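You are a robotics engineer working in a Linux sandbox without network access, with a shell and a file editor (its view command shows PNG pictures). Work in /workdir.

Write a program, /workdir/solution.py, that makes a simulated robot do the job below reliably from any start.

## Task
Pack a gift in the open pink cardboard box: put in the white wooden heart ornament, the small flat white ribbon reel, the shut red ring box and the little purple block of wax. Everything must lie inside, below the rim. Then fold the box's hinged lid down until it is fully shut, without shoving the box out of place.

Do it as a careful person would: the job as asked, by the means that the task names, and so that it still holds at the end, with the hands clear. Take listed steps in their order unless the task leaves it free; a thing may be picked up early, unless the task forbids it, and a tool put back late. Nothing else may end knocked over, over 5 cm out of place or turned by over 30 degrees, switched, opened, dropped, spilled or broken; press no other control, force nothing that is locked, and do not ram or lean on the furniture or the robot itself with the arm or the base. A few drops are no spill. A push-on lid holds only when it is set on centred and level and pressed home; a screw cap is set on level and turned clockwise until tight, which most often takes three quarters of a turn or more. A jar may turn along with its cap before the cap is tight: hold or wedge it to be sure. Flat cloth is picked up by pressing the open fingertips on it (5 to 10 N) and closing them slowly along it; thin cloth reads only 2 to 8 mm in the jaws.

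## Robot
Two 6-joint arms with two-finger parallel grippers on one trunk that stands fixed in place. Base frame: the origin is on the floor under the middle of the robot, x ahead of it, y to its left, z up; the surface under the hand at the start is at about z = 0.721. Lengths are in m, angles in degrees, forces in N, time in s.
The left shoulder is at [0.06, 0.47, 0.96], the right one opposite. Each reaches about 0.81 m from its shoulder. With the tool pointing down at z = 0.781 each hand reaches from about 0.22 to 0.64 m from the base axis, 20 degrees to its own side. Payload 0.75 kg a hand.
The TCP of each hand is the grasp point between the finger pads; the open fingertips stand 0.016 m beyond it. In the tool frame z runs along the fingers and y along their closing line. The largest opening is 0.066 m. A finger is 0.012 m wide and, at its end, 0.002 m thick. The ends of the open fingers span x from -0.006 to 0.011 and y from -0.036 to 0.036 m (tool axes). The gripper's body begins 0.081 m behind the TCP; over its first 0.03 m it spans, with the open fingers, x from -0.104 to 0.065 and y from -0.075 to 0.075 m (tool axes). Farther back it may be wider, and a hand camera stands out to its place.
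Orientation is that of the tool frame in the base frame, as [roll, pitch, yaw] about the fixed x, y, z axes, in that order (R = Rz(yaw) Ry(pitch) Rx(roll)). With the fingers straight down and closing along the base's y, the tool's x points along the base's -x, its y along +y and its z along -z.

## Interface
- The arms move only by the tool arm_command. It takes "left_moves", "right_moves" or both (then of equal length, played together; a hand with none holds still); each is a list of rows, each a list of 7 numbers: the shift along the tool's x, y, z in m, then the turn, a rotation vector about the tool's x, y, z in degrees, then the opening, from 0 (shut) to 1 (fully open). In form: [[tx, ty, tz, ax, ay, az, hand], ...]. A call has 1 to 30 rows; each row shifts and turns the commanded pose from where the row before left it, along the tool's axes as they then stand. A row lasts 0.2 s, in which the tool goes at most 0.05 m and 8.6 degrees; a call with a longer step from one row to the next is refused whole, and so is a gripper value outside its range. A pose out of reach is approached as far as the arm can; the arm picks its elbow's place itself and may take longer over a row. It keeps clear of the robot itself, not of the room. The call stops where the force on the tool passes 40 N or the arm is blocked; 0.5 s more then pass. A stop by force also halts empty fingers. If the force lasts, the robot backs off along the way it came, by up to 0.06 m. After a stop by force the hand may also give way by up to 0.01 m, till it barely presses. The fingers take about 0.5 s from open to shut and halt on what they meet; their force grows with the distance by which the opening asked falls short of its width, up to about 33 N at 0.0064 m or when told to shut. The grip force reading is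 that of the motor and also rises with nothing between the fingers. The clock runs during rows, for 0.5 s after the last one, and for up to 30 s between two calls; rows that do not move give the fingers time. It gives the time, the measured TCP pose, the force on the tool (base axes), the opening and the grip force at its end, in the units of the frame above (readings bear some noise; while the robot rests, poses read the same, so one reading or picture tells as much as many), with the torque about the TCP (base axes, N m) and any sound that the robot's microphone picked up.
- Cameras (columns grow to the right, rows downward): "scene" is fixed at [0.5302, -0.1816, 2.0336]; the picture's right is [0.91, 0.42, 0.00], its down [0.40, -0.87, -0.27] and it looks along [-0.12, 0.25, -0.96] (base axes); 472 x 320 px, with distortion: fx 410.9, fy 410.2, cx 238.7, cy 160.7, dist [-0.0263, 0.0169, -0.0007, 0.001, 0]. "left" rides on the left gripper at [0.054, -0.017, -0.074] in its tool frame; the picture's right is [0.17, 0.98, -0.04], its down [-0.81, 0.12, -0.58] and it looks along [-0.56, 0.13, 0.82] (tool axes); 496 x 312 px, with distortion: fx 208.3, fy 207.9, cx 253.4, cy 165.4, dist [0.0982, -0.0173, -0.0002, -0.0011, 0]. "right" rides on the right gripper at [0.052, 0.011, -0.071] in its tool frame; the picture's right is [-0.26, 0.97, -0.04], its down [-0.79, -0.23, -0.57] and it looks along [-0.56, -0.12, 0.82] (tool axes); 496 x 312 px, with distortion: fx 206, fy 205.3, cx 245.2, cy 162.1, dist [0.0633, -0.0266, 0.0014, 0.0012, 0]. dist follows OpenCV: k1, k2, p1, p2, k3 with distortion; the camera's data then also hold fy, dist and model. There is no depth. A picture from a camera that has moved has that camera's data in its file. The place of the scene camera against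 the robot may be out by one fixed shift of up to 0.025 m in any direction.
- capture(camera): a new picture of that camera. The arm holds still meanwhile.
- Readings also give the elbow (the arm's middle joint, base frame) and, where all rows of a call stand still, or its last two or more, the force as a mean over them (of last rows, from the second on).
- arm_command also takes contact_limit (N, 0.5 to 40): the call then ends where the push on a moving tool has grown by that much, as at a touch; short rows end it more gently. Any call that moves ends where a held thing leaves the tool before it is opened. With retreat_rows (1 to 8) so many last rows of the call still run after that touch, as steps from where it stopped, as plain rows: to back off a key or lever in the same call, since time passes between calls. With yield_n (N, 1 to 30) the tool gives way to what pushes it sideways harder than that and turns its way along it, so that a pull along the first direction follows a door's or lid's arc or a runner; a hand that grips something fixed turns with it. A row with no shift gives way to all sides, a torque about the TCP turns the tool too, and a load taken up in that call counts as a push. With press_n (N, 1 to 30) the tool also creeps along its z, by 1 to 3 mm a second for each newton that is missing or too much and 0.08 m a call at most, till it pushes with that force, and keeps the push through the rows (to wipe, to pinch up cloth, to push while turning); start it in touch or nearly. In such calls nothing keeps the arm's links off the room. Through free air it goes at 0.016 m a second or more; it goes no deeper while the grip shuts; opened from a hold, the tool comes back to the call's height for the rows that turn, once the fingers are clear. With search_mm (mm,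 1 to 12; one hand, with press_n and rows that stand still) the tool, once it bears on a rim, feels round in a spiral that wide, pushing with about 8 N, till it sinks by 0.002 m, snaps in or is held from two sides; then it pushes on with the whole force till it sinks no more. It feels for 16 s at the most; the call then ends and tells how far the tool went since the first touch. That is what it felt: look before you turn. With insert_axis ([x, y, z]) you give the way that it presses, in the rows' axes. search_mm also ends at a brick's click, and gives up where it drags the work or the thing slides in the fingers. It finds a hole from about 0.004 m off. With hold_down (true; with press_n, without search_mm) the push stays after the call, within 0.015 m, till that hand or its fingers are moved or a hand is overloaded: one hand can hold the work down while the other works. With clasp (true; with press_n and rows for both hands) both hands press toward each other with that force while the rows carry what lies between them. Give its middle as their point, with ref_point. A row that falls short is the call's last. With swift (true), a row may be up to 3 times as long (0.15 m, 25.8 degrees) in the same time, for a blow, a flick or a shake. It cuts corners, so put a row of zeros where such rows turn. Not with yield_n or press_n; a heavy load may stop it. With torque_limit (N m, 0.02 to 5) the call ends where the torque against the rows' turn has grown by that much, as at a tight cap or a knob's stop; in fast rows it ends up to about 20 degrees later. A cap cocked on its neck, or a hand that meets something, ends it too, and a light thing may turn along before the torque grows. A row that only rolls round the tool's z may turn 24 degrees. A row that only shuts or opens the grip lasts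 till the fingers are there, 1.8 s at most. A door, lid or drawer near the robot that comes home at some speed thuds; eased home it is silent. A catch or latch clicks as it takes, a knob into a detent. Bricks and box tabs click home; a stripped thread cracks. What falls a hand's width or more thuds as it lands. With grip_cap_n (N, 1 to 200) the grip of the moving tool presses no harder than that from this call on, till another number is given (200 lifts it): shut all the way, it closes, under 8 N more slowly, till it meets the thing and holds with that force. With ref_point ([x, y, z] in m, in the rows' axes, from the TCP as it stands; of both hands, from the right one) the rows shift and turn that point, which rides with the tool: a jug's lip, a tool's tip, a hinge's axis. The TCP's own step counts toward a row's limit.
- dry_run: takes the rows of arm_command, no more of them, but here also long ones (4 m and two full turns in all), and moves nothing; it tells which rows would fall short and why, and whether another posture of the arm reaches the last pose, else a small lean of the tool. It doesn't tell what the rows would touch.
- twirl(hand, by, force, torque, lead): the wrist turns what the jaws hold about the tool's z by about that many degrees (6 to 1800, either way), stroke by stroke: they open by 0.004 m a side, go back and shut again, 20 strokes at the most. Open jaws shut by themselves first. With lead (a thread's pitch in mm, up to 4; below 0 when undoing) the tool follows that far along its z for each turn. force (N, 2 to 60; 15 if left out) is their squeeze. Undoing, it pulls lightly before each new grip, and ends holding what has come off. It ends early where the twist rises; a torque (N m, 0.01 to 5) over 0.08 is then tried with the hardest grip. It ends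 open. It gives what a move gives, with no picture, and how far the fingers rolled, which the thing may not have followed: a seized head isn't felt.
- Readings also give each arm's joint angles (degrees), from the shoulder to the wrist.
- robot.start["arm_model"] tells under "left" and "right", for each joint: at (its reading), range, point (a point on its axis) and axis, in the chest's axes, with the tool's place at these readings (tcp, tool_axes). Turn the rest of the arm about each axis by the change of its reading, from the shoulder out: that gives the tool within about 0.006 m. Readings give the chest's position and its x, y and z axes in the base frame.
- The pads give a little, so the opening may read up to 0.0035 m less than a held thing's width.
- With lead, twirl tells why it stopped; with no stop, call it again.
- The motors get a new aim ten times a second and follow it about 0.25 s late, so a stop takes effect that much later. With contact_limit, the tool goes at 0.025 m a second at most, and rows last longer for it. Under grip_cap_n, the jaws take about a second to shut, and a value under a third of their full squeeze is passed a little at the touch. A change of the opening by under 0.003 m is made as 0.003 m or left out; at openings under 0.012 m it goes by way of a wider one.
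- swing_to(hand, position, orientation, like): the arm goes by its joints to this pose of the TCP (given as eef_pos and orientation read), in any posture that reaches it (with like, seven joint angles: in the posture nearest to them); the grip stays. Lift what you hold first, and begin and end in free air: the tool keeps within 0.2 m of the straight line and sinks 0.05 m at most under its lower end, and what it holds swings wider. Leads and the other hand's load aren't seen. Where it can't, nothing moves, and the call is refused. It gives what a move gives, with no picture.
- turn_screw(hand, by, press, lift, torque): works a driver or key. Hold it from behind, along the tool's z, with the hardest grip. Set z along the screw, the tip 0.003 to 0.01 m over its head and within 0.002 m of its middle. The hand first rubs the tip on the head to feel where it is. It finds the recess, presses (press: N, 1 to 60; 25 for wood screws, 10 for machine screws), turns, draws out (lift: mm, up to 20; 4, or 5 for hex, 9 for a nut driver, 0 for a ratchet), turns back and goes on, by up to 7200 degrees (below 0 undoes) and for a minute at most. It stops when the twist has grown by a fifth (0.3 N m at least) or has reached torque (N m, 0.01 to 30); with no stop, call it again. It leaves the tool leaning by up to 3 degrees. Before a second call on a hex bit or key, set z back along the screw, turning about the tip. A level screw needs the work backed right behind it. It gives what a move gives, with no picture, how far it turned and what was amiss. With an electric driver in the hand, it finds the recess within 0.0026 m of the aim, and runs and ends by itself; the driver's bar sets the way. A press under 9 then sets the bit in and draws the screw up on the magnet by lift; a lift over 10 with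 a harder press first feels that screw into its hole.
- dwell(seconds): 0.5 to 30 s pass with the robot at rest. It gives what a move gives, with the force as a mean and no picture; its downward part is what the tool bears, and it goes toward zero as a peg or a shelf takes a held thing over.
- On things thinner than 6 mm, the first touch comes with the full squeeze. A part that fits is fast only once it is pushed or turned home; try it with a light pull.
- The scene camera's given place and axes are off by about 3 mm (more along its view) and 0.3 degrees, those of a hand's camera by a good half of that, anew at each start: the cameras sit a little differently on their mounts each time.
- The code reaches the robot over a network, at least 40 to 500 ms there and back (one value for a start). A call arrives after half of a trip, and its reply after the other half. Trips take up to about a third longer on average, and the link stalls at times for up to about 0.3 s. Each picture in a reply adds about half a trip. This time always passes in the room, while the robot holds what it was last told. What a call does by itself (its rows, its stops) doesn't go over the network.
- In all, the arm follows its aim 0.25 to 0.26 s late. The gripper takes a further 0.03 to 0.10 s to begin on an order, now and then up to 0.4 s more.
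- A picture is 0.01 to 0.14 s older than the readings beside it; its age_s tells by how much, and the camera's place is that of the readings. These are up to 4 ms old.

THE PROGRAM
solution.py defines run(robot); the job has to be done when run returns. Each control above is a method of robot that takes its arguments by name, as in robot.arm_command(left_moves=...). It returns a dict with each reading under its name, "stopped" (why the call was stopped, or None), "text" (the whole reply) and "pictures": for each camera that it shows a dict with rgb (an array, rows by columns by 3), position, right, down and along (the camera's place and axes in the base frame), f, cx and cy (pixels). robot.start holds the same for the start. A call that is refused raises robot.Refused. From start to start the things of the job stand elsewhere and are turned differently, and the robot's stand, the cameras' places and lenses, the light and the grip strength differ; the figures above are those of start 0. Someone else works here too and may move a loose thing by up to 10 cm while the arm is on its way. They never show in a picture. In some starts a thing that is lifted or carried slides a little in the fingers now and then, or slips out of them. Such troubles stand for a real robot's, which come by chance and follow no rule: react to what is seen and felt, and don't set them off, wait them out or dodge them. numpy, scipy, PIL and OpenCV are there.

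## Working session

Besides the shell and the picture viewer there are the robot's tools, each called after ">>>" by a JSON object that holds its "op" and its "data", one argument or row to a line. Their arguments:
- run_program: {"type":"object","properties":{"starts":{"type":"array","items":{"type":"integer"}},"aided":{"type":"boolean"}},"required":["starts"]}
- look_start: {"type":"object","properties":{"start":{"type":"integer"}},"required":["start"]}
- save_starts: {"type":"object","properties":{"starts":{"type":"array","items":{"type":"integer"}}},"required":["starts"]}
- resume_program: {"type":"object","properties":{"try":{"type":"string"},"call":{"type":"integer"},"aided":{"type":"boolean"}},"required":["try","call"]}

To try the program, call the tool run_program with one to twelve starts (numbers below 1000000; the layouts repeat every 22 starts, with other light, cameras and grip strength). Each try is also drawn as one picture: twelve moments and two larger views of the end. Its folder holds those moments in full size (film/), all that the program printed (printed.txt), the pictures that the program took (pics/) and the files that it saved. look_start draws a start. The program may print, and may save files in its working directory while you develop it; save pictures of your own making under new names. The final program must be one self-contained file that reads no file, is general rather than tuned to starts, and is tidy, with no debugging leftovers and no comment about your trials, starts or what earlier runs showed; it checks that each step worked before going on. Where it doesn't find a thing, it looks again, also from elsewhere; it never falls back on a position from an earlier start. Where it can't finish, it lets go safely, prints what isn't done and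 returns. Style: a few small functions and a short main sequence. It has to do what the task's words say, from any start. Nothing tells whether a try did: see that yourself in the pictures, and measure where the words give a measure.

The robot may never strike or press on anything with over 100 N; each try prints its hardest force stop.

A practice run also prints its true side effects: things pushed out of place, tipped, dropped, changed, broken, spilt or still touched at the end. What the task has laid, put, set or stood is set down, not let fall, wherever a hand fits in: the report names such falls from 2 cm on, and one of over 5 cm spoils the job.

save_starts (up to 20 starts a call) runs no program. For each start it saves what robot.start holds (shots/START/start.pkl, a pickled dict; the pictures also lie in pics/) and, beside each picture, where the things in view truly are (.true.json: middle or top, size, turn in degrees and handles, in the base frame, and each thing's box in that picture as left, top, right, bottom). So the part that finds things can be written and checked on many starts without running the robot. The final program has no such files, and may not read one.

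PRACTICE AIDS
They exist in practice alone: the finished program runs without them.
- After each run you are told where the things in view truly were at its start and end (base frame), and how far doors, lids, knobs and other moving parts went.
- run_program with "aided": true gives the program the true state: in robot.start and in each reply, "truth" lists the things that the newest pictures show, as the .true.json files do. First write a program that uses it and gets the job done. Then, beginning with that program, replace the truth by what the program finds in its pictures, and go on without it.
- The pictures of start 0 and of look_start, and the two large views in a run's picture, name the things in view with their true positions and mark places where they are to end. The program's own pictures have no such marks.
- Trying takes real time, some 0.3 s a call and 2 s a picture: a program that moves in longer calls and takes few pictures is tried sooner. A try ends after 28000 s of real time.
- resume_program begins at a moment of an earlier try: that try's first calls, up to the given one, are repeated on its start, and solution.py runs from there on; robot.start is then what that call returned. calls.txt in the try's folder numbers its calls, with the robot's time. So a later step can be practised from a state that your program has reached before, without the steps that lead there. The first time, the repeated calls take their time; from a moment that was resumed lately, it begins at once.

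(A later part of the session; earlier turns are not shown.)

```bash
cd /workdir && cat src/d_plan.py; cat tools/lib.py; cat /tmp/v3.py
```

```text
# ---------------------------------------------------------------- planning

LIMITS = np.array([(-120, -90, 25, -115, 14, -168), (120, 68.5, 165, 115, 121, 168)]) * DEG
SOFTNESS = np.array([5, 1, 7, 12, 5, 5]) * DEG
HOME = {side: np.array([sign * 5, -30, 92, 0, 108, 0]) * DEG for side, sign in (("left", 1), ("right", -1))}
DOWN = np.diag([-1.0, 1.0, -1.0])
PAD = np.array([0.004, 0.0, 0.016])
RISE, LET_GO, POINT, RELAY = 0.125, 0.012, 0.0005, 1.0
TILTS = np.array([0, 10, 20, 30, 40, 48, -10, -20, -30, -40]) * DEG
Stop = namedtuple("Stop", "cost index pose away")
Placing = namedtuple("Placing", "cost side tilt grasp spot pick")
Transfer = namedtuple("Transfer", "cost side lie grasp pick place")


def opening_for(lie, play=0.022):
    return min(FULL, lie.grip + play)


def hand_spheres(side, opening, load=()):
    """Rows of x, y, z, radius in the tool frame; the fingers and the points of the load come first."""
    finger = ((0.004, 0.001, 0.011, 0.006), (0.004, 0.004, -0.002, 0.009), (0.004, 0.007, -0.018, 0.012),
              (0.004, 0.01, -0.036, 0.017), (-0.008, 0.014, -0.058, 0.017), (0.016, 0.014, -0.058, 0.017))
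    camera = -0.015 if side == "left" else 0.015
    rows = [(*point, POINT) for point in load]
    rows += [(x, sign * (opening / 2 + y), z, r) for x, y, z, r in finger for sign in (-1, 1)]
    rows += [(x, y, -0.094, 0.014) for x in (-0.013, 0.013) for y in np.linspace(-0.063, 0.063, 6)]
    rows += [(0.052, camera, -0.074, 0.016), (0.038, camera, -0.09, 0.014), (-0.055, 0, -0.115, 0.025), (-0.085, 0, -0.115, 0.03)]
    return np.array(rows + [(0, 0, z, 0.038) for z in (-0.125, -0.16, -0.2)])


def load_points(lie, grasp):
    """A few points of a held gift's outline and underside, in the tool frame."""
    points = EDGES[lie.name].middle
    _, first = np.unique(np.floor(points / 0.024 + 0.5), axis=0, return_index=True)
    under = apply(np.linalg.inv(lie.frame), 0.018 * grid(range(-2, 3), range(-2, 3), [0]))
    under = under[np.min([distance(under, (np.eye(4), *np.array(block))) for block in BLOCKS[lie.name]], 0) < 0.004]
    return apply(np.linalg.inv(grasp), np.vstack([points[first], extremes(lie), under]))


def extremes(lie):
    """The corners of a gift that stand out farthest to the sides."""
    corners = np.vstack(SOLIDS[lie.name])
    return corners[np.unique(np.argmax(apply(lie.frame, corners) @ turn(2, np.arange(8) * np.pi / 4)[..., 0].T, 0))]


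def arm_spheres(side, q, spheres):
    T, bend = forward(side, q), elbow(side, q)[..., None, :]
    wrist = (T[..., :3, 3] - HAND * T[..., :3, 2])[..., None, :]
    links = [bend + (wrist - bend) * np.linspace(0, 0.85, 6)[:, None], bend + (SHOULDER[side] - bend) * 0.3]
    return np.concatenate([apply(T, spheres[:, :3])] + links, -2), np.r_[spheres[:, 3], np.full(7, 0.04)]


def touching(gap, scale):
    """A cost that is near 0 with room to spare, 1 at a touch and far more beyond it."""
    return np.exp(-gap / scale) + 20 * (gap < 0.001)


def slack(name, radii):
    """How far the hand's spheres may nudge a packed gift; the points of its load may not."""
    return {"reel": 0.005, "ring box": 0.003, "wax": 0.005}.get(name, 0) * (radii > POINT)


def hazard(world, centres, radii, without=(), wide=False):
    """The cost of how near sets of spheres come to the table, the robot's stand, the known bodies and the clutter.
    A wide berth also keeps out of the box."""
    above, scale = centres[..., 2] - world.table, 0.012 if wide else 0.005
    gap = np.minimum(above + 0.03 * (radii < 0.0125), distance(centres, STAND))
    for name in set(world.known) - set(without):
        for block in [SOLIDS[name][0][[0, -1]]] if wide and name == "box" else BLOCKS[name]:
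            gap = np.minimum(gap, distance(centres, (world.pose(name), *np.array(block))) + slack(name, radii) * (name in world.packed))
    room = world.room[(*cell(centres), np.clip(np.rint(above / CELL).astype(int), 0, LEVELS - 1))]
    return touching((gap - radii).min(-1), scale) + 0.5 * np.exp(-(room - radii).min(-1) / (scale + 0.007))


def strain(q):
    """The cost of postures near the joints' limits."""
    margin = np.minimum(q - LIMITS[0], LIMITS[1] - q) / SOFTNESS
    cost = 0.4 * np.exp(-np.maximum(margin, 0)).sum(-1) + 0.01 * (q[..., 3] ** 2 + q[..., 5] ** 2)
    return np.where(margin.min(-1) > 0, cost, np.inf)


def pose_costs(world, side, poses, spheres, without=(), extra=0.0, wide=False):
    q = inverse(side, poses)
    cost = strain(q) + extra
    cost[cost < 5] += chunked(lambda part: hazard(world, *arm_spheres(side, part, spheres), without, wide), q[cost < 5], 500)
    return cost


def best_stop(world, side, poses, spheres, without, extra, lift=0.0, taken=()):
    """The safest of many low tool poses, with a straight way up from it that follows a first lift, stays over the table
    and sweeps the points that are taken along into nothing."""
    cost, best = pose_costs(world, side, poses, spheres, without, extra), Stop(np.inf, 0, None, None)
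    for part in np.array_split(np.argsort(cost), len(cost) // 60 + 1)[:20]:
        if cost[part[0]] + 0.1 > min(best.cost, 5):
            break
        ways = UP + (-poses[part, :3, 2] - UP)[:, None] * np.array([0, 0.5, 1])[:, None]
        ways *= RISE / ways[..., 2:]
        rises = lift * UP + ways[:, :, None] * np.linspace(0.1, 1, 7)[:, None]
        line = shifted(poses[part, None, None], rises)
        along = pose_costs(world, side, line, spheres, without)
        if len(taken):
            sweep = hazard(world, taken + rises[..., None, :], np.full(len(taken), POINT), without)
            along += np.maximum(sweep - sweep[:, :1], 0)
        overhang = np.exp(-np.maximum(world.inland(line[:, :, -1, :3, 3]), 0) / 0.06)
        total = cost[part, None] + 0.5 * along.max(2) + 0.3 * (along[..., -1] + overhang) + np.array([0, 0.01, 0.02])
        i, way = np.unravel_index(np.argmin(total), total.shape)
        if total[i, way] < best.cost:
            best = Stop(total[i, way], part[i], poses[part[i]], ways[i, way])
    return best


def grasps(lie, tilt, lean=0.0):
    """Tool poses in a gift's own frame: tilted about the closing line, and leant out of the faces' plane."""
    R, depth = turn(0, lean) @ turn(1, -tilt) @ DOWN, (0.005 - 0.0055 * abs(np.sin(tilt))) / np.cos(tilt)
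    return np.linalg.inv(lie.frame) @ np.array(lie.holds) @ frame(R, R @ (depth * UP - PAD))


def tilt_cost(tilt):
    return 0.15 * tilt ** 2


def best_pick(world, side, lie, tilt):
    leans = np.array([0, -10, 10, -20, 20] if lie is LIES["heart"][0] else [0]) * DEG
    options = np.concatenate([grasps(lie, tilt, lean) for lean in leans])
    gift, extra = rigid(world.pose(lie.name)), np.repeat(8 * leans ** 2, len(lie.holds)) + tilt_cost(tilt)
    stop = best_stop(world, side, gift @ options, hand_spheres(side, opening_for(lie)), [lie.name], extra,
                     taken=load_points(lie, np.linalg.inv(gift)))
    return stop, grasps(lie, tilt)[stop.index % len(lie.holds)]


def sag(lie):
    """How far a gift may slide down in the fingers and still be held."""
    return lie.height - lie.holds[0][2, 3]


def carrying(side, lie, grasp, slid=0.0):
    return hand_spheres(side, opening_for(lie, LET_GO), load_points(lie, shifted(grasp, slid * lie.frame[2, :3])))


def box_spots(world, lie):
    """Poses for a gift in the box, some a little over its floor, with the cost of that."""
    drops = (0,) if lie.height > 1.2 * lie.grip else (0, 0.007, 0.014)
    x, y, yaw, drop = grid(np.linspace(-0.12, 0.12, 21), np.linspace(-0.06, 0.06, 11), np.arange(24) * 15 * DEG, drops).T
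    local = frame(turn(2, yaw), np.c_[x, y, CARD + drop]) @ lie.frame
    fits = (np.abs(apply(local, extremes(lie))[..., :2]) < np.array([LENGTH, WIDTH]) / 2 - CARD - 0.007).all((1, 2))
    return rigid(world.pose("box")) @ local[fits], 2000 * drop[fits] ** 2


def placings(world, lie, relay):
    """The cheapest ways to have a gift in either hand and set it in the box, spread over the box's floor."""
    spots, extra = box_spots(world, lie)
    found = []
    for side in SHOULDER:
        for tilt in TILTS:
            pick, grasp = best_pick(world, side, lie, tilt)
            getting = min(pick.cost, relay + tilt_cost(tilt) + 0.3 * (tilt < 0))
            if getting < 4:
                cost = pose_costs(world, side, spots @ grasp, carrying(side, lie, grasp), [lie.name], extra + getting)
                found += [Placing(cost[i], side, tilt, grasp, spots[i], pick if getting == pick.cost else None)
                          for i in np.argsort(cost)[:400] if cost[i] < 10]
    kinds = {}
    for p in sorted(found, key=lambda p: p.cost):
        heading = np.arctan2(*(p.spot @ p.grasp)[:2, 1]) % np.pi
        kinds.setdefault((*np.rint(p.spot[:2, 3] / 0.012), p.side, int(heading / (np.pi / 6))), p)
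    return list(kinds.values())[:300]


def crowding(name, placed, later, placings):
    """For each way to place a gift and each way to place a later one: how much the first is in the way."""
    spheres = {}
    for p in placings:
        spheres.setdefault((p.side, p.tilt), carrying(p.side, later, p.grasp))
    points = np.array([apply(p.spot @ p.grasp, spheres[p.side, p.tilt][:, :3]) for p in placings])
    radii = spheres[p.side, p.tilt][:, 3] - slack(name, spheres[p.side, p.tilt][:, 3])
    gap = np.array([np.min([distance(points, (p.spot, *np.array(block))) - radii for block in BLOCKS[name]], (0, 2)) for p in placed])
    return touching(gap, 0.005)


def best_placings(world, lies, relay):
    """How to place the first of these gifts so that there is room for the others, too: one way to a grip, the best first."""
    world, options, chosen, total = copy(world), [], np.zeros((1, 0), int), np.zeros(1)
    for k, lie in enumerate(lies):
        ways = placings(world, lie, 3 * RELAY if lie.name in world.stuck else RELAY if k else relay)
        if not ways:
            break
        options.append(ways)
        world.forget(lie.name)
        cost = total[:, None] + [p.cost for p in ways]
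        for j in range(k):
            cost = cost + crowding(lies[j].name, options[j], lie, ways)[chosen[:, j]]
        before, way = np.unravel_index(np.argsort(cost, None)[:8000], cost.shape)
        chosen, total = np.c_[chosen[before], way], cost[before, way]
    grips = {}
    for way in (options[0][i] for i in chosen[:, :1].ravel()):
        grips.setdefault((way.side, way.tilt), way)
    return list(grips.values())


def table_spots(world, lie):
    """Poses for a gift on free table, with the cost of being near its edge, other things or litter."""
    xy = grid(np.arange(0.2, 0.8, 0.02), np.arange(-0.4, 0.4, 0.02))
    points = np.c_[xy, np.full(len(xy), world.table + 0.01)]
    free = np.min([world.inland(xy), world.room[(*cell(xy), 1)]] +
                  [distance(points, block) for block in world.blocks([lie.name])], 0) - SIZE[lie.name][0] / 2
    keep = (free > 0.012) & ~world.in_box(points)
    spots = frame(turn(2, np.arange(24) * 15 * DEG), points[keep, None] - 0.01 * UP) @ lie.frame
    return spots.reshape(-1, 4, 4), np.repeat((0.5 * np.exp(-free / 0.02) + world.litter[cell(xy)])[keep], 24)


def relay_spots(world, lie, side, tilt):
    """Poses on free table from which this arm could take a gift at this tilt, and what that would cost."""
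    spots, extra = table_spots(world, lie)
    options = grasps(lie, tilt)[:None if lie.period else 1]
    cost = pose_costs(world, side, spots[:, None] @ options, hand_spheres(side, opening_for(lie)), [lie.name]).min(1)
    return spots, extra + (cost if lie.period else np.repeat(cost.reshape(-1, 24).min(1), 24))


def transfer(world, lie, way):
    """A move of a gift toward this placing: into the box, or to where the placing arm can take it."""
    if way.pick is not None:
        nudges = RNG.normal(size=(200, 3)) * (0.003, 0.003, 4 * DEG) * (np.arange(200) > 0)[:, None]
        spots = frame(turn(2, nudges[:, 2]) @ way.spot[:3, :3], way.spot[:3, 3] + nudges * (1, 1, 0))
        extra, choices = 15 * norm(nudges[:, :2]), [(way.side, way.pick, way.grasp)]
    else:
        spots, extra = relay_spots(world, lie, way.side, way.tilt)
        choices = [(side, *best_pick(world, side, lie, tilt)) for side in SHOULDER for tilt in TILTS]
    best = None
    for side, pick, grasp in sorted(choices, key=lambda choice: choice[1].cost):
        if len(spots) and pick.cost < (best.cost if best else 10):
            place = best_stop(world, side, spots @ grasp, carrying(side, lie, grasp), [lie.name], extra, sag(lie))
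            if pick.cost + place.cost < (best.cost if best else 10):
                best = Transfer(pick.cost + place.cost, side, lie, grasp, pick, place)
    return best


def plan_transfer(world, names, relay):
    """The next move of the first of these gifts, or None if there is no safe one."""
    lies, plans = [world.handling(name) for name in names], []
    for way in best_placings(world, lies, relay):
        plans += filter(None, [transfer(world, lies[0], way)])
        if plans and plans[-1].cost < 1.5:
            break
    return min(plans, key=lambda plan: plan.cost, default=None)


import sys,glob,pickle,os,time; sys.path.insert(0,'/workdir/tools')
from common import load,truth,layout
for f in sorted(glob.glob('/workdir/src/[a-z]_*.py')): exec(compile(open(f).read(),f,'exec'))
np.set_printoptions(precision=2,suppress=True,linewidth=220)
TRUE={'heart':'heart ornament','reel':'ribbon reel','ring box':'ring box','wax':'wax melt'}
def true_world(th,tight=True):
    w=World();b=th['shoe box'];l=th['shoe box lid']
    w.x[SLOT['table']]=b['foot_top_z'][0];w.x[SLOT['lid']]=l['now']*DEG
    f=np.array(b['centre'])-l['pivot'];yaw=(b['yaw']+90)*DEG
    if np.cos(yaw)*f[0]+np.sin(yaw)*f[1]<0: yaw+=np.pi
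    w.x[SLOT['box']]=[*b['centre'][:2],yaw,0];w.known=['box','lid']
    for n,t in TRUE.items():
        if t in th: w.x[SLOT[n]]=[*th[t]['centre'][:2],th[t]['yaw']*DEG,0];w.known.append(n)
    if tight:
        d=np.diag(w.cov).copy()
        for n in('box',)+GIFTS: d[SLOT[n]]=np.array([4e-4,4e-4,.3*DEG,.003])**2
        d[SLOT['table']]=4e-4**2;d[SLOT['lid']]=(.2*DEG)**2;w.cov=np.diag(d)
    return w
def draw(w,view,names,x=None,z=2,col=(0,255,0),im=None):
    x=w.x if x is None else x
    if im is None:
        im=np.clip(view.rgb[:,:,::-1]*190*(.6+.4*view.open[...,None]),0,255).astype(np.uint8);im=cv2.resize(im,None,fx=z,fy=z,interpolation=cv2.INTER_CUBIC)
    for n in names:
        l,inw,_=visible(w,view,n,x)
        for u,d in zip(project(w,view,n,l,x),inw):
            c=tuple(int(k) for k in (u+.5)*z*16-8);cv2.circle(im,c,12,col,-1,cv2.LINE_AA,4)
    return im
def sheet(ims,cols,out='/workdir/view/a.png'):
    H=max(i.shape[0] for i in ims);W=max(i.shape[1] for i in ims);M=np.zeros(((len(ims)+cols-1)//cols*H,cols*W,3),np.uint8)
    for k,i in enumerate(ims): M[k//cols*H:k//cols*H+i.shape[0],k%cols*W:k%cols*W+i.shape[1]]=i
    cv2.imwrite(out,M)
def label(im,t): cv2.putText(im,str(t),(5,20),0,.6,(0,255,255),2);return im
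def logged(run,tags=None):
    s=int(run.split('start')[1]);log=pickle.load(open(f'/workdir/runs/{run}/log.pkl','rb'));st=load(s);out=[]
    for c in SHOULDER:
        mount=np.linalg.inv(read_pose(st,c))@camera_pose(st['pictures'][c])
        es=[(i,tag,r['pictures'][c]) for i,(tag,cc,r) in enumerate(log) if cc==c and (tags is None or tag in tags)]
        if not es: continue
        white=np.median([white_point(p['rgb']) for _,_,p in es],0)
        for i,tag,p in es:
            v=View(p,white,c,mount,log[i-1][2][c+'_grip_width']);v.tag=tag;v.move=log[i-2][2];out.append(v)
    return s,out
def readlog(run): return pickle.load(open(f'/workdir/runs/{run}/log.pkl','rb'))
def moves(run):
    log=readlog(run);aim={s:read_pose(log[0][2],s) for s in SHOULDER}
    for i,(name,kw,r) in enumerate(log):
        if name=='swing_to': aim[kw['hand']]=frame(Rotation.from_euler('xyz',kw['orientation'],degrees=True).as_matrix(),kw['position'])
        if name!='arm_command': continue
        side='left' if 'left_moves' in kw else 'right';A=[aim[side]]
        for row in kw[side+'_moves']: A.append(A[-1]@frame(Rotation.from_rotvec(row[3:6],degrees=True).as_matrix(),row[:3]))
        aim[side]=read_pose(r,side) if r['stopped'] else A[-1]
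        yield i,side,np.array(A),r
def logviews(run):
    """views as the program saw them: list of (index, View)"""
    log=readlog(run);st=log[0][2];wh={};out=[];last=st
    for i,(name,kw,r) in enumerate(log):
        if name!='capture': last=r
        if name!='capture': continue
        c=kw['camera'];p=r['pictures'][c];W=wh.setdefault(c,[])
        W.append(white_point(p['rgb']) if len(W)<4 else np.median(W[:4],0))
        mount=np.linalg.inv(read_pose(st,c))@camera_pose(st['pictures'][c]) if c!='scene' else None
        v=View(p,W[-1],c,mount,last[c+'_grip_width'] if c!='scene' else 0);v.i=i;v.width=last.get(c+'_grip_width');out.append(v)
        for k in SHOULDER if c=='scene' else ():
            cs,rs=arm_spheres(k,inverse(k,read_pose(last,k)),hand_spheres(k,last[k+'_grip_width']))
            for a,b in zip(apply(np.linalg.inv(v.fitted),cs),rs): v.blank(cuboid(a-b,a+b),v.open,7)
    return out
def run_truth(run):
    s=int(run.split('start')[1]);return true_world(layout(s))
def err(w,tw,n):
    e=w.x[SLOT[n]]-tw.x[SLOT[n]];per={'box':2*np.pi,'heart':np.pi,'reel':1e-9}.get(n,np.pi/2)
    return f'{e[0]*1e3:4.1f} {e[1]*1e3:4.1f} {((e[2]+per/2)%per-per/2)/DEG:4.1f}'

def DEBUG(*a): pass
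def restore(d):
    w=World();w.__dict__.update(pickle.loads(pickle.dumps(d)));w.lie={n:next(l for l in LIES[n] if np.allclose(l.frame[:3,:3],t[1][:3,:3])) for n,t in w.lie.items()};return w
def world_at(run,i,first=None):
    """the program's world after view i, with the clutter mapped from the views first..i; and these views"""
    seen={s[0]:s for s in pickle.load(open(f'/workdir/runs/{run}/seen.pkl','rb'))}
    w=restore(seen[max(k for k in seen if k<=i)][2]);vs=[]
    if first is not None:
        vs=[v for v in logviews(run) if first[0]<=v.i<=first[1] and v.i in seen]
        for v in vs: v.fitted=v.pose(restore(seen[v.i][2]).x);observe(copy(restore(seen[vs[-1].i][2])),v)
        w0=restore(seen[min(k for k in seen if k>first[1])][1]);map_table(w0,vs);map_clutter(w0,vs);w.room=w0.room;w.litter=w0.litter;w.corner=w0.corner
    return w,vs
exec(open('/workdir/tools/lib.py').read())
# usage: RUN idx idx ... : overlays of the estimate after each view
run=sys.argv[1];want=[int(a) for a in sys.argv[2:] if a.isdigit()];z=float(([a[2:] for a in sys.argv if a.startswith('z=')]+['1.3'])[0])
seen={s[0]:s for s in pickle.load(open(f'/workdir/runs/{run}/seen.pkl','rb'))}
ims=[]
for v in logviews(run):
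    if v.i in want:
        if v.i in seen:
            w=restore(seen[v.i][2]);v.open=np.unpackbits(seen[v.i][4])[:v.open.size].reshape(v.open.shape)
            ims.append(label(draw(w,v,[] if 'raw' in sys.argv else w.known,z=z),v.i))
        else: ims.append(label(draw(World(),v,[],z=z),v.i))
sheet(ims,int(1400/z/496) or 1)
```

```bash
cd /workdir && cat src/f_arm.py; ls; ls runs 2>/dev/null | tail -5; cat tools/brief.py
```

```text
# ---------------------------------------------------------------- moving

# How far each joint stays off its command after turning down and after turning up, until it has been measured.
LAG = np.array([(0.2, 2.1, 0.8, 0.3, 0.2, 0.25), (-0.2, -0.4, -0.35, -0.3, -0.2, -0.25)]) * DEG
STRAIGHT = 50 * DEG
SQUEEZE = {"heart": 30, "reel": 15, "ring box": 22, "wax": 15}


def leverage(side, q):
    """Factors on the joints' lag: that of the shoulder grows with how far out the hand is."""
    T = forward(side, q)
    out = norm((T[..., :3, 3] - T[..., :3, 2] * HAND / 2 - SHOULDER[side])[..., :2])
    return np.where(np.arange(6) == 1, (out[..., None] + 0.03) / 0.5, 1)


def paced(side, path, pace):
    """Postures along a path, one to a row, easing in and out; at a pace of 1 the rows are nearly as long as is allowed."""
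    poses = forward(side, path)
    steps = np.linalg.inv(poses[:-1]) @ poses[1:]
    effort = np.maximum(norm(steps[:, :3, 3]) / 0.04, Rotation.from_matrix(steps[:, :3, :3]).magnitude() / (7 * DEG))
    effort = np.r_[0, np.cumsum(effort + 1e-9)]
    count = int(effort[-1] / pace) + 3
    speed = np.minimum(np.minimum(np.arange(count) + 1, count - np.arange(count)) / 3, 1)
    marks = np.r_[np.cumsum(speed) / speed.sum(), 1] * effort[-1]
    return np.array([np.interp(marks, effort, joint) for joint in path.T]).T


class Camera:
    """Takes pictures, and balances their colours by the first few, which show much of the table."""

    def __init__(self, robot, world, name):
        self.robot, self.world, self.name, self.whites, self.mount = robot, world, name, [], None
        if name in SHOULDER:
            picture = robot.start["pictures"][name]
            self.mount = np.linalg.inv(read_pose(robot.start, name)) @ camera_pose(picture)
            self.sample = View(picture, white_point(picture["rgb"]), name, self.mount, FULL)

    def view(self, opening=FULL):
        picture = self.robot.capture(camera=self.name)["pictures"][self.name]
        self.whites.append(white_point(picture["rgb"]) if len(self.whites) < 4 else np.median(self.whites[:4], 0))
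        view = View(picture, self.whites[-1], self.name, self.mount, opening)
        view.fitted = view.pose(self.world.x)
        return view


class Arm:
    """Moves an arm to true postures: its commands allow for the joints' offsets and lead them by their lag."""

    def __init__(self, robot, world, side):
        self.robot, self.world, self.side, self.camera = robot, world, side, Camera(robot, world, side)
        self.reply, self.lag, self.opening, self.upset = robot.start, LAG.copy(), FULL, True
        self.held = self.grasp = self.exit = None
        self.aim = forward(side, self.q - LAG.mean(0) * leverage(side, self.q))

    @property
    def q(self):
        return inverse(self.side, read_pose(self.reply, self.side)) + self.world.x[SLOT[self.side]]

    @property
    def pose(self):
        return forward(self.side, self.q)

    @property
    def width(self):
        return self.reply[self.side + "_grip_width"]

    @property
    def spheres(self):
        return carrying(self.side, self.held, self.grasp, sag(self.held)) if self.held else hand_spheres(self.side, self.opening)

    def send(self, aims, **options):
        """Command these tool poses, one to a row."""
        for part in np.split(aims, range(30, len(aims), 30)):
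            steps = np.linalg.inv(np.r_[[self.aim], part[:-1]]) @ part
            turns = Rotation.from_matrix(steps[:, :3, :3]).as_rotvec(degrees=True)
            rows = np.c_[steps[:, :3, 3], turns, np.full(len(part), self.opening / FULL)]
            self.reply = self.robot.arm_command(**{self.side + "_moves": rows.tolist()}, **options)
            self.aim = part[-1]
            if self.reply["stopped"]:
                self.aim, self.upset = read_pose(self.reply, self.side), True
            if self.held and (self.width < 0.008 or "left the tool" in str(self.reply["stopped"])):
                lost, self.held = self.held.name, None
                self.world.misplaced |= {lost}
                raise Trouble(f"the {lost} slipped out of the fingers")
            if self.reply["stopped"]:
                raise Trouble(self.reply["stopped"])

    def follow(self, path, pace=1.0, stalls=6):
        """Go along a dense path of postures, and learn the lag from where the arm comes to rest.
        With the elbow nearly straight the joints' friction alone can read as a stop by force; then go on, more slowly."""
        offset, lever = self.world.x[SLOT[self.side]], leverage(self.side, path)
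        commands, last, heading = [inverse(self.side, self.aim)], path[0], np.full(6, -1)
        lag = path[0] - offset - commands[0]
        for q, factor in zip(path[1:], lever[1:]):
            moved = abs(q - last) > 0.06 * DEG
            heading, last = np.where(moved, q > last, heading), np.where(moved, q, last)
            lag = np.where(moved, self.lag[heading, range(6)] * factor, lag)
            commands.append(q - offset - lag)
        try:
            self.send(forward(self.side, paced(self.side, np.array(commands), pace)))
        except Trouble as trouble:
            if "force" not in str(trouble) or self.q[2] > STRAIGHT or not stalls:
                raise
            return self.follow(np.r_[[self.q], path[np.argmin(norm(path - self.q)):]], min(pace, 0.4), stalls - 1)
        surprise = np.clip((self.q - path[-1]) / np.maximum(lever[-1], 0.7), -0.7 * DEG, 0.7 * DEG) * (heading >= 0)
        self.lag += surprise * np.where(heading == np.arange(2)[:, None], 1, 0.4)

    def line(self, goal, pace=0.4):
        """Go straight to a tool pose."""
        start, t = self.pose, np.linspace(0, 1, 41)[:, None]
        swing = Rotation.from_matrix(start[:3, :3].T @ goal[:3, :3]).as_rotvec()
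        R = start[:3, :3] @ Rotation.from_rotvec(t * swing).as_matrix()
        self.follow(inverse(self.side, frame(R, start[:3, 3] + t * (goal[:3, 3] - start[:3, 3]))), pace)

    def settle(self, goal, within, tries=3):
        """Creep up on a tool pose. Gives how far off the tool stays."""
        for _ in range(tries):
            if norm(self.pose[:3, 3] - goal[:3, 3]) > within:
                self.line(goal, 0.18)
        return norm(self.pose[:3, 3] - goal[:3, 3])

    def lower(self, goal, height):
        """Sink from this height over a tool pose toward it in short steps, until something bears the hand."""
        for rest in np.linspace(height, 0, int(height / 0.012) + 2)[1:]:
            self.line(shifted(goal, rest * UP), 0.25)
            DEBUG("lower", rest * 1e3, (self.pose - goal)[:3, 3] * 1e3, self.reply[self.side + "_force"])
            if self.pose[2, 3] - goal[2, 3] > rest + 0.007:
                return
        self.settle(goal, 0.004, 1)

    def travel(self, goal):
        """Go to a posture by a free route."""
        for _ in range(4):
            path = route(self.world, self.side, self.q, goal, self.spheres, bool(self.held))
            if path is not None:
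                return self.follow(path, 0.7 if self.held else 1)
        raise Trouble(f"no free route for the {self.side} arm")

    def fingers(self, opening, squeeze=15):
        self.opening = opening
        self.send(np.tile(self.aim, (5, 1, 1)), grip_cap_n=squeeze)

    def back_out(self):
        """Leave a tight place by the way that led into it."""
        if self.exit is not None:
            self.line(self.exit)
        self.exit = None

    def rehome(self):
        """Begin the commanded pose and the lag anew, for a stop or an obstacle leaves them in doubt."""
        home, self.upset = forward(self.side, HOME[self.side]), False
        angles = Rotation.from_matrix(home[:3, :3]).as_euler("xyz", degrees=True)
        self.reply = self.robot.swing_to(hand=self.side, position=home[:3, 3].tolist(), orientation=angles.tolist(),
                                         like=self.reply[self.side + "_joint angles"])
        self.aim, self.lag = home, LAG.copy()

    def park(self):
        self.back_out()
        if abs(self.q - HOME[self.side]).max() > 12 * DEG:
            self.travel(HOME[self.side])
        if self.upset:
            self.rehome()
        if self.opening < FULL:
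            self.fingers(FULL)

    def look(self):
        """Correct the estimate by a picture from the hand. Gives the view and how well each body in it matched."""
        view = self.camera.view(self.width)
        for corners in SOLIDS[self.held.name] if self.held else ():
            view.blank(apply(np.linalg.inv(self.grasp @ view.mount), corners + 0.2 * (corners - corners.mean(0))), view.open)
        return view, observe(self.world, view)

    def look_at(self, points, worth, reach, without=()):
        """Look from where the most of the points' worth is in sight. What has been seen is worth less afterwards."""
        self.travel(viewpoint(self.world, self.camera.sample, self.q, points, worth, reach, without))
        view, matches = self.look()
        worth *= 1 - 0.8 * in_sight(self.world, view, view.fitted, points, reach, without)
        return view, matches


class Crew:
    """The arms, the scene camera and what they have found out."""

    def __init__(self, robot):
        self.robot, self.world, self.doubted = robot, World(), np.inf
        self.scene, self.arms = Camera(robot, self.world, "scene"), [Arm(robot, self.world, side) for side in SHOULDER]

    def arm(self, side):
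        """This arm, once the other one is out of its way."""
        other, arm = sorted(self.arms, key=lambda arm: arm.side == side)
        other.park()
        return arm

    def overview(self):
        """The scene camera's view, without what the arms hide."""
        view = self.scene.view()
        for arm in self.arms:
            centres, radii = arm_spheres(arm.side, arm.q, arm.spheres)
            for centre, radius in zip(apply(np.linalg.inv(view.fitted), centres), radii):
                view.blank(cuboid(centre - radius, centre + radius), view.open, 7)
        return view

    def nearest(self, name):
        return self.arm(min(SHOULDER, key=lambda side: norm((SHOULDER[side] - self.world.spot(name))[:2])))


dev
exp
pics
runs
shots
solution.py
src
start0
tools
view
fakex_start16
fakex_start19
fakex_start3
fakex_start5
fakex_start8
# compact digest of a run's notes
import sys,re,glob
for pat in sys.argv[1:]:
  for d in sorted(glob.glob(f'/workdir/runs/{pat}*'),key=lambda d:int(d.split('start')[1])):
    try: L=open(d+'/notes.txt').read().split('\n')
    except Exception: print(d,'no notes');continue
    out=[];lid=None;npress=0
    for l in L:
        m=re.match(r'\[(\d+)\] (.*)',l)
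        if not m:
            if l.strip(): out.append(l[:200])
            continue
        i,t=m.groups()
        if t.startswith('plan'): p=t.replace('ring box','ring').split();out.append(f'{p[1][:4]}/{p[2][0]}{p[5]}({float(p[3]):.1f},{float(p[4]):.1f})')
        elif t.startswith('PRINT'): out.append(f'\n    [{i}] !!{t[6:110]}')
        elif t.startswith('ROBOT'): out.append(f'<{i} '+t[6:].replace('None ','').replace('heard: ','')[:70]+'>')
        elif t.startswith('stroke') and 'cost' not in t: out.append('S'+t.split()[1][0]+t[t.rindex('['):].replace(' ','_').replace('__','_'))
        elif t.startswith('gauge'): out.append('g'+t.split()[1]);lid=1
        elif t.startswith('see') and lid: lid-=1;out.append('>'+t.split()[-1])
        elif t.startswith('press'): out[-1]+='.'
        elif t.startswith('TRUE') and 'lid' in t and int(i)>1: out.append('T'+re.search(r'lid (-?\d+)',t).group(1))
        elif t.startswith('cpu'): out.append(f'calls {i}')
    print(d.split('/')[-1],' '.join(out))
```

```bash
cd /workdir && export OMP_NUM_THREADS=1; python3 tools/brief.py 025; grep -nE "^\[(5[0-9]|6[0-4]|10[3-9]|11[0-4]|13[6-9]|14[0-8]|17[0-9]|18[0-3])\]" runs/025_start82/notes.txt | cut -c1-220 | head -120
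```

```text
025_start82 hear/r40(0.2,0.3) 
    [63] !!Trouble: the fingers missed the heart hear/r40(0.2,0.3) 
    [113] !!Trouble: the fingers missed the heart hear/r30(0.1,0.7) 
    [146] !!Trouble: the fingers do not get down to the heart hear/r30(0.1,0.6) 
    [181] !!Trouble: the fingers missed the heart hear/r40(0.3,0.5) ring/r20(0.4,0.5) wax/r20(0.2,0.4) wax/l30(0.2,0.1) g105 >105.2 g105 >102.0 Sl[113.03__7._] T86 T60 T3 g1.5 >3.7 g1.5 >4.5 Sr[15.46_0._] T1.. <357 ['click']>.. g0 >-0.3 g0 >-0.1 calls 365
60:[50] see r box:0.74 lid:0.79 wax:0.80 ring:0.88 hear:0.50 lid 105.1
61:[50] see r box:0.74 lid:0.79 wax:0.80 ring:0.88 hear:0.50 lid 105.1
62:[50] lid is at 105
63:[50] locate wax [ 0.37 -0.04  0.33] [23.3, 9.5]
64:[50] locate ring box [ 0.44 -0.13  0.28] [44.1, 18.0]
65:[50] locate reel [ 0.43 -0.08 -0.22] [3.5, 0.9]
66:[50] locate reel [0.68 0.11 1.2 ] [-4.2, -0.3]
67:[50] locate heart [ 0.62 -0.13  0.18] [-0.1, 8.8, -0.1, -0.2]
68:[50] plan heart right 0.193 0.317 40
69:[50] route 8.8e-08 0.00251 0.00251
70:[53] see r box:0.68 lid:0.80 lid 105.9
71:[55] strayed? box [-1.6  -2.07  0.09] 5.36 3.04
72:[56] see r box:0.62 lid:0.80 hear:0.33 lid 105.9
73:[57] TRUE hear 627 -139 742 99 107
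74:[58] TRUE hear 630 -139 746 99 114
75:[59] TRUE hear 630 -134 753 96 137; ribb 607 -103 724 -144 0
76:[61] at grip [1.33 3.22 5.01]
77:[62] TRUE hear 623 -135 754 96 138; ribb 589 -112 724 -153 0
78:[62] grip heart 0.0394 23.1
79:[63] TRUE hear 616 -135 750 96 129
80:[63] PRINT Trouble: the fingers missed the heart
81:[64] TRUE hear 608 -144 738 98 98; ribb 584 -118 724 -152 0
82:[64] route 0.0041 0.0041 1.18e-10
137:[104] see r box:0.67 lid:0.79 fing:0.75 lid 105.0
138:[107] see r box:0.59 lid:0.80 hear:0.32 fing:0.69 lid 105.1
139:[108] TRUE hear 610 -143 741 100 109
140:[109] TRUE hear 609 -144 740 99 105
141:[110] TRUE hear 603 -148 741 105 110; ribb 575 -120 724 -152 0
142:[111] TRUE hear 602 -147 744 103 116; ribb 573 -121 724 -153 0
143:[111] at grip [ 0.15 -0.47 -1.52]
144:[112] TRUE hear 620 -181 727 143 91; ribb 562 -125 724 -154 0
145:[112] grip heart 0 18.4
146:[113] PRINT Trouble: the fingers missed the heart
147:[114] route 0.00284 0.00284 1.15e-10
175:[137] see r fing:0.80 lid 105.0
176:[140] see r hear:0.73 fing:0.70 lid 105.0
177:[144] TRUE hear 623 -178 737 144 105
178:[145] TRUE hear 623 -178 738 143 107
179:[146] TRUE hear 619 -183 730 143 95
180:[146] PRINT Trouble: the fingers do not get down to the heart
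181:[147] TRUE hear 617 -188 727 143 91
182:[147] route 0.0105 0.0113 1.05e-10
210:[170] see r fing:0.78 lid 105.0
211:[173] see r hear:0.62 fing:0.74 lid 105.0
212:[177] TRUE hear 619 -185 736 142 104
213:[178] TRUE hear 620 -185 738 142 107
214:[179] TRUE hear 609 -196 727 146 91
215:[179] at grip [ 0.07  1.86 -4.41]
216:[180] TRUE hear 577 -204 727 164 91
217:[180] grip heart 0 12.8
218:[181] PRINT Trouble: the fingers missed the heart
219:[182] route 0.0116 0.0144 1.15e-10
```

```bash
cd /workdir && cat dev/spy.py; cat src/e_path.py | head -110
```

```text
# ---- development only
import pickle, time, traceback
np.set_printoptions(precision=2, suppress=True, linewidth=220)
NOTES, SPY = [], [None]
def DEBUG(*a):
    NOTES.append(f'[{len(SPY[0].log)-1}] ' + ' '.join(f'{x:.3g}' if isinstance(x, float) else str(x) for x in a))
class Spy:
    def __init__(s, robot):
        if len(robot.start.get('pictures') or ()) < 3: robot.start['pictures'] = {c: robot.capture(camera=c)['pictures'][c] for c in ('scene', 'left', 'right')}
        s.robot, s.start, s.Refused, s.log, s.seen = robot, robot.start, robot.Refused, [('start', {}, robot.start)], []
    def __getattr__(s, name):
        def call(**kw):
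            r = getattr(s.robot, name)(**kw); s.log.append((name, kw, r))
            extra = [l for l in r.get('text', '').split('\n') if l and not l.startswith(('t:', 'left_', 'right_', 'chest', 'stops so far', 'stopped in')) and 'joints allow' not in l] if name != 'capture' else []
            if extra or r.get('stopped'): DEBUG('ROBOT', r.get('stopped'), extra)
            if name == 'capture': r['pictures'][kw['camera']]['i'] = len(s.log) - 1
            news = []
            for t in r.get('truth', []):
                if t['name'] in ('heart ornament', 'ribbon reel', 'ring box', 'wax melt', 'shoe box', 'shoe box lid'):
                    now = np.array([t['now']] if 'now' in t else [*np.array(t['centre']) * 1e3, t['yaw'], t['tilt']]).round().astype(int)
                    if abs(now - s.truth.get(t['name'], -999)).max() > 1:
                        s.truth[t['name']] = now; news.append(t['name'].replace('shoe box lid', 'lid').replace('shoe ', '')[:4] + ' ' + ' '.join(map(str, now)))
            if news: DEBUG('TRUE', '; '.join(news))
            return r
        return call
    truth = {}
_init, _observe, _run, _print = View.__init__, observe, run, print
def _init2(s, picture, *a):
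    _init(s, picture, *a); s.i = picture.get('i')
View.__init__ = _init2
def print(*a): DEBUG('PRINT', *a); _print(*a)
def observe(world, view):
    state = lambda: {k: pickle.loads(pickle.dumps(v)) for k, v in {**world.__dict__, 'lie': {n: tuple(l) for n, l in world.lie.items()}}.items() if k not in ('room', 'litter')}
    before = state(); m = _observe(world, view)
    if view.i == len(SPY[0].log) - 1:
        SPY[0].seen.append((view.i, before, state(), m, np.packbits(view.open)))
        DEBUG('see', view.camera[0], ' '.join(f'{n[:4]}:{v:.2f}' for n, v in m.items()), f"lid {world.x[1] / DEG:.1f}")
    return m
def run(robot):
    spy = SPY[0] = Spy(robot); t = time.process_time()
    try: _run(spy)
    except Exception: print(traceback.format_exc()[-600:])
    DEBUG('cpu', time.process_time() - t)
    pickle.dump(spy.log, open('log.pkl', 'wb')); pickle.dump(spy.seen, open('seen.pkl', 'wb')); open('notes.txt', 'w').write('\n'.join(NOTES) + '\n')
def route(world, side, start, goal, spheres, laden):
    """A smooth path of postures that keeps clear of everything, and keeps a load level, low and over free table."""
    t = np.linspace(0, 1, 101)[:, None]
    curve = np.hstack([(1 - t) ** 3, 3 * t * (1 - t) ** 2, 3 * t ** 2 * (1 - t), t ** 3])

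    def cost(controls):
        q = curve[2::3] @ controls
        poses, risk = forward(side, q), hazard(world, *arm_spheres(side, q, spheres), world.packed, True) + np.minimum(strain(q), 100)
        tcp, height = poses[..., :3, 3], poses[..., 2, 3] - world.table
        if laden:
            astray = np.minimum(world.inland(tcp), world.room[(*cell(tcp), 1)]) < 0.03
            manner = 2 * height + 0.4 * astray + 2 * (1 - poses[..., 2, :3] @ forward(side, goal)[2, :3])
        else:
            manner = 4 * np.maximum(0.3 - height, 0) * norm(tcp[:, -1] - tcp[:, 0])[:, None]
        length = 0.3 * norm(np.diff(tcp, axis=1)) + 0.05 * norm(np.diff(q, axis=1))
        return risk.max(1) + (risk + manner).mean(1) + length.sum(1)

    even = np.linspace(start, goal, 4)
    folded = np.c_[np.array([start, start, goal, goal])[:, 0], np.tile(HOME[side][1:5], (4, 1)), even[:, 5]]
    folds = np.linspace(0, 1.3, 6)
    trials = even + grid([0], folds, folds, [0])[..., None] * (folded - even)
    for width in (25, 15, 12, 9, 6, 4):
        best = trials[np.argsort(chunked(cost, trials, 15))[:4]]
        nudges = RNG.normal(size=(4, 20, 4, 6)) * width * DEG * np.array([0, 1, 1, 0])[:, None]
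        trials = np.r_[best, (best[:, None] + nudges).reshape(-1, 4, 6)]
    path = curve @ trials[np.argmin(chunked(cost, trials, 15))]
    risk = hazard(world, *arm_spheres(side, path, spheres), world.packed, True)
    DEBUG("route", risk[0], risk.max(), risk[-1])
    return path if risk.max() < max(risk[0], risk[-1], 0.5) + 0.2 else None


def in_sight(world, view, camera, points, reach, without=()):
    """0 to 1: how well a picture like this view would show each point from this pose of its camera."""
    shown = view.at(view.open, view.pixels(apply(np.linalg.inv(camera), points))) > 0
    shown &= first_hit(camera[:3, 3], points, world.blocks(without)) > 0.98
    return shown * np.minimum(reach / norm(points - camera[:3, 3]), 1) ** 2


def viewpoint(world, view, start, points, worth, reach, without=()):
    """A safe posture from which a hand's camera sees as much of the points' worth as it can, from about this far."""
    side, count = view.camera, 4000
    spin, slant, roll, aside, pitch = RNG.uniform((-180, 0, -180, -25, -27), (180, 50, 180, 25, -5), (count, 5)).T * DEG
    R = turn(2, spin) @ turn(0, np.pi + slant) @ turn(2, roll)
    aims = points[RNG.choice(len(points), count, p=worth / worth.sum())]
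    cameras = frame(R @ turn(1, aside) @ turn(0, pitch), aims - R[:, :, 2] * reach * RNG.uniform(0.8, 1.3, (count, 1)))
    poses = cameras @ np.linalg.inv(view.mount)
    q = inverse(side, poses)
    cost = pose_costs(world, side, poses, hand_spheres(side, FULL), extra=0.03 * norm(q - start), wide=True)
    best = [i for i in np.argsort(cost)[:250] if cost[i] < 0.5]
    if not best:
        return start
    seen = np.array([in_sight(world, view, cameras[i], points, reach, without) @ worth for i in best])
    return q[best[np.argmin(cost[best] - seen / max(seen.max(), 1e-9))]]


TIP, TIP_RADIUS, RUN_UP = np.array([0.004, 0, 0.011]), 0.006, 11 * DEG
# The least and the most for a way to push the lid: how far out on the open lid, what share less per radian of its turn, how far
# aside, the tool's yaw, tilt and spin, the share of the turn that it follows, and how far per radian it hooks round the edge.
WAYS = np.array([(0.12, 0.06, -0.079, -3.6, 0, -3.6, 0, -0.03), (0.275, 0.25, 0.079, 3.6, 100 * DEG, 3.6, 0.8, 0.04)])


def on_lid(world, angles, ways, gap=0.0):
    """Tool poses with the shut fingers behind the lid."""
    out, slide, aside, yaw, tilt, spin, along, hook = np.moveaxis(ways, -1, 0)
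    box, rest = rigid(world.pose("box")), np.minimum(angles, world.lid)
    behind = CARD + TIP_RADIUS + gap + np.maximum(hook, 0) * rest
    spot = np.stack(np.broadcast_arrays(out * (1 - slide * (world.lid - rest)), aside, behind), -1)
    tip = apply(box @ frame(turn(1, -angles), HINGE), spot[..., None, :])[..., 0, :]
    R = box[:3, :3] @ turn(1, -along * angles) @ turn(2, yaw) @ turn(1, tilt) @ turn(2, spin) @ DOWN
    return frame(R, tip - R @ TIP)


def stroke_costs(world, side, ways, angles):
    """For each way and each of the lid's angles from the third on: the cost of pushing it that far and no farther."""
    out, _, aside, _, tilt, _, _, hook = ways.T
    cost = 5 * (0.275 - out) + abs(aside) + (aside / 0.09) ** 8 + 0.05 * tilt + 25 * np.maximum(hook, 0)
    before, costs = inverse(side, on_lid(world, angles[0], ways)), []
    for angle in angles:
        q = inverse(side, shifted(on_lid(world, angle, ways), -0.015 * UP))
        hopeless, before = (abs(q - before).max(1) > 40 * DEG) | (cost > 6), q
        cost = cost + 2 / len(angles) * pose_costs(world.with_lid(min(angle, world.lid)), side, on_lid(world, angle, ways, 0.012),
                                                   hand_spheres(side, 0)[4:], (), np.where(hopeless, np.inf, strain(q)), True)
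        costs.append(cost + 2 * angle + 10 * (cost > 2.5))
    return np.array(costs[2:]).T


def plan_stroke(world, end):
    """The arm and the way that push the lid farthest toward this angle, and the lid's angles from first to last."""
    angles, strokes = np.r_[world.lid + RUN_UP, np.linspace(world.lid, end, int(abs(world.lid - end) / (9 * DEG)) + 2)], []
    for side in SHOULDER:
        ways = RNG.uniform(*WAYS, (40000, 8))
        for width in (0.1, 0.07, 0.04, 0.03):
            best = ways[np.argsort(stroke_costs(world, side, ways, angles).min(1))[:40]]
            nudges = RNG.normal(size=(40, 40, 8)) * width * (WAYS[1] - WAYS[0])
            ways = np.r_[best, np.clip(best[:, None] + nudges, *WAYS).reshape(-1, 8)]
        costs = stroke_costs(world, side, ways, angles)
        way, last = np.unravel_index(np.argmin(costs), costs.shape)
        strokes.append((costs[way, last], side, ways[way], angles[:last + 3]))
    cost, *stroke = min(strokes, key=lambda stroke: stroke[0])
    DEBUG("stroke cost", cost)
    if cost > 10:
        raise Trouble("no way to reach the lid")
    return stroke
```

```bash
cd /workdir && export OMP_NUM_THREADS=1; python3 /tmp/v3.py 025_start82 56 107 140 173 z=1.3; grep -nE "^\[(13[4-9]|14[0-6]|16[7-9]|17[0-9])\] (locate|plan|see|at)" runs/025_start82/notes.txt | cut -c1-200; grep -n "TRUE" runs/025_start82/notes.txt | head -3 | cut -c1-250
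```

```text
167:[134] see r box:0.71 lid:0.78 ring:0.80 fing:0.78 lid 105.2
168:[134] see r box:0.71 lid:0.78 ring:0.79 fing:0.78 lid 105.2
170:[134] locate wax [ 0.37 -0.04  0.31] [14.7, 7.0]
171:[134] locate ring box [ 0.44 -0.12  0.28] [26.7, 13.0]
172:[134] locate heart [ 0.62 -0.17  0.94] [1.3, 12.9, 1.4, 1.5]
173:[134] plan heart right 0.107 0.664 30
175:[137] see r fing:0.80 lid 105.0
176:[140] see r hear:0.73 fing:0.70 lid 105.0
202:[167] see r box:0.80 lid:0.80 fing:0.85 lid 105.7
203:[167] see r box:0.80 lid:0.80 fing:0.85 lid 105.7
205:[167] locate wax [ 0.37 -0.04  0.36] [11.9, 3.6]
206:[167] locate ring box [ 0.44 -0.13  0.3 ] [20.3, 11.4]
207:[167] locate heart [ 0.61 -0.18  0.93] [0.0, 15.6, 0.1, 0.2]
208:[167] plan heart right 0.106 0.595 30
210:[170] see r fing:0.78 lid 105.0
211:[173] see r hear:0.62 fing:0.74 lid 105.0
215:[179] at grip [ 0.07  1.86 -4.41]
1:[1] TRUE hear 625 -139 738 97 94; box 531 68 765 -44 0; ribb 617 -102 724 -141 0; ring 441 -133 727 -73 0; wax  372 -44 724 -70 0; lid 105
73:[57] TRUE hear 627 -139 742 99 107
74:[58] TRUE hear 630 -139 746 99 114
```

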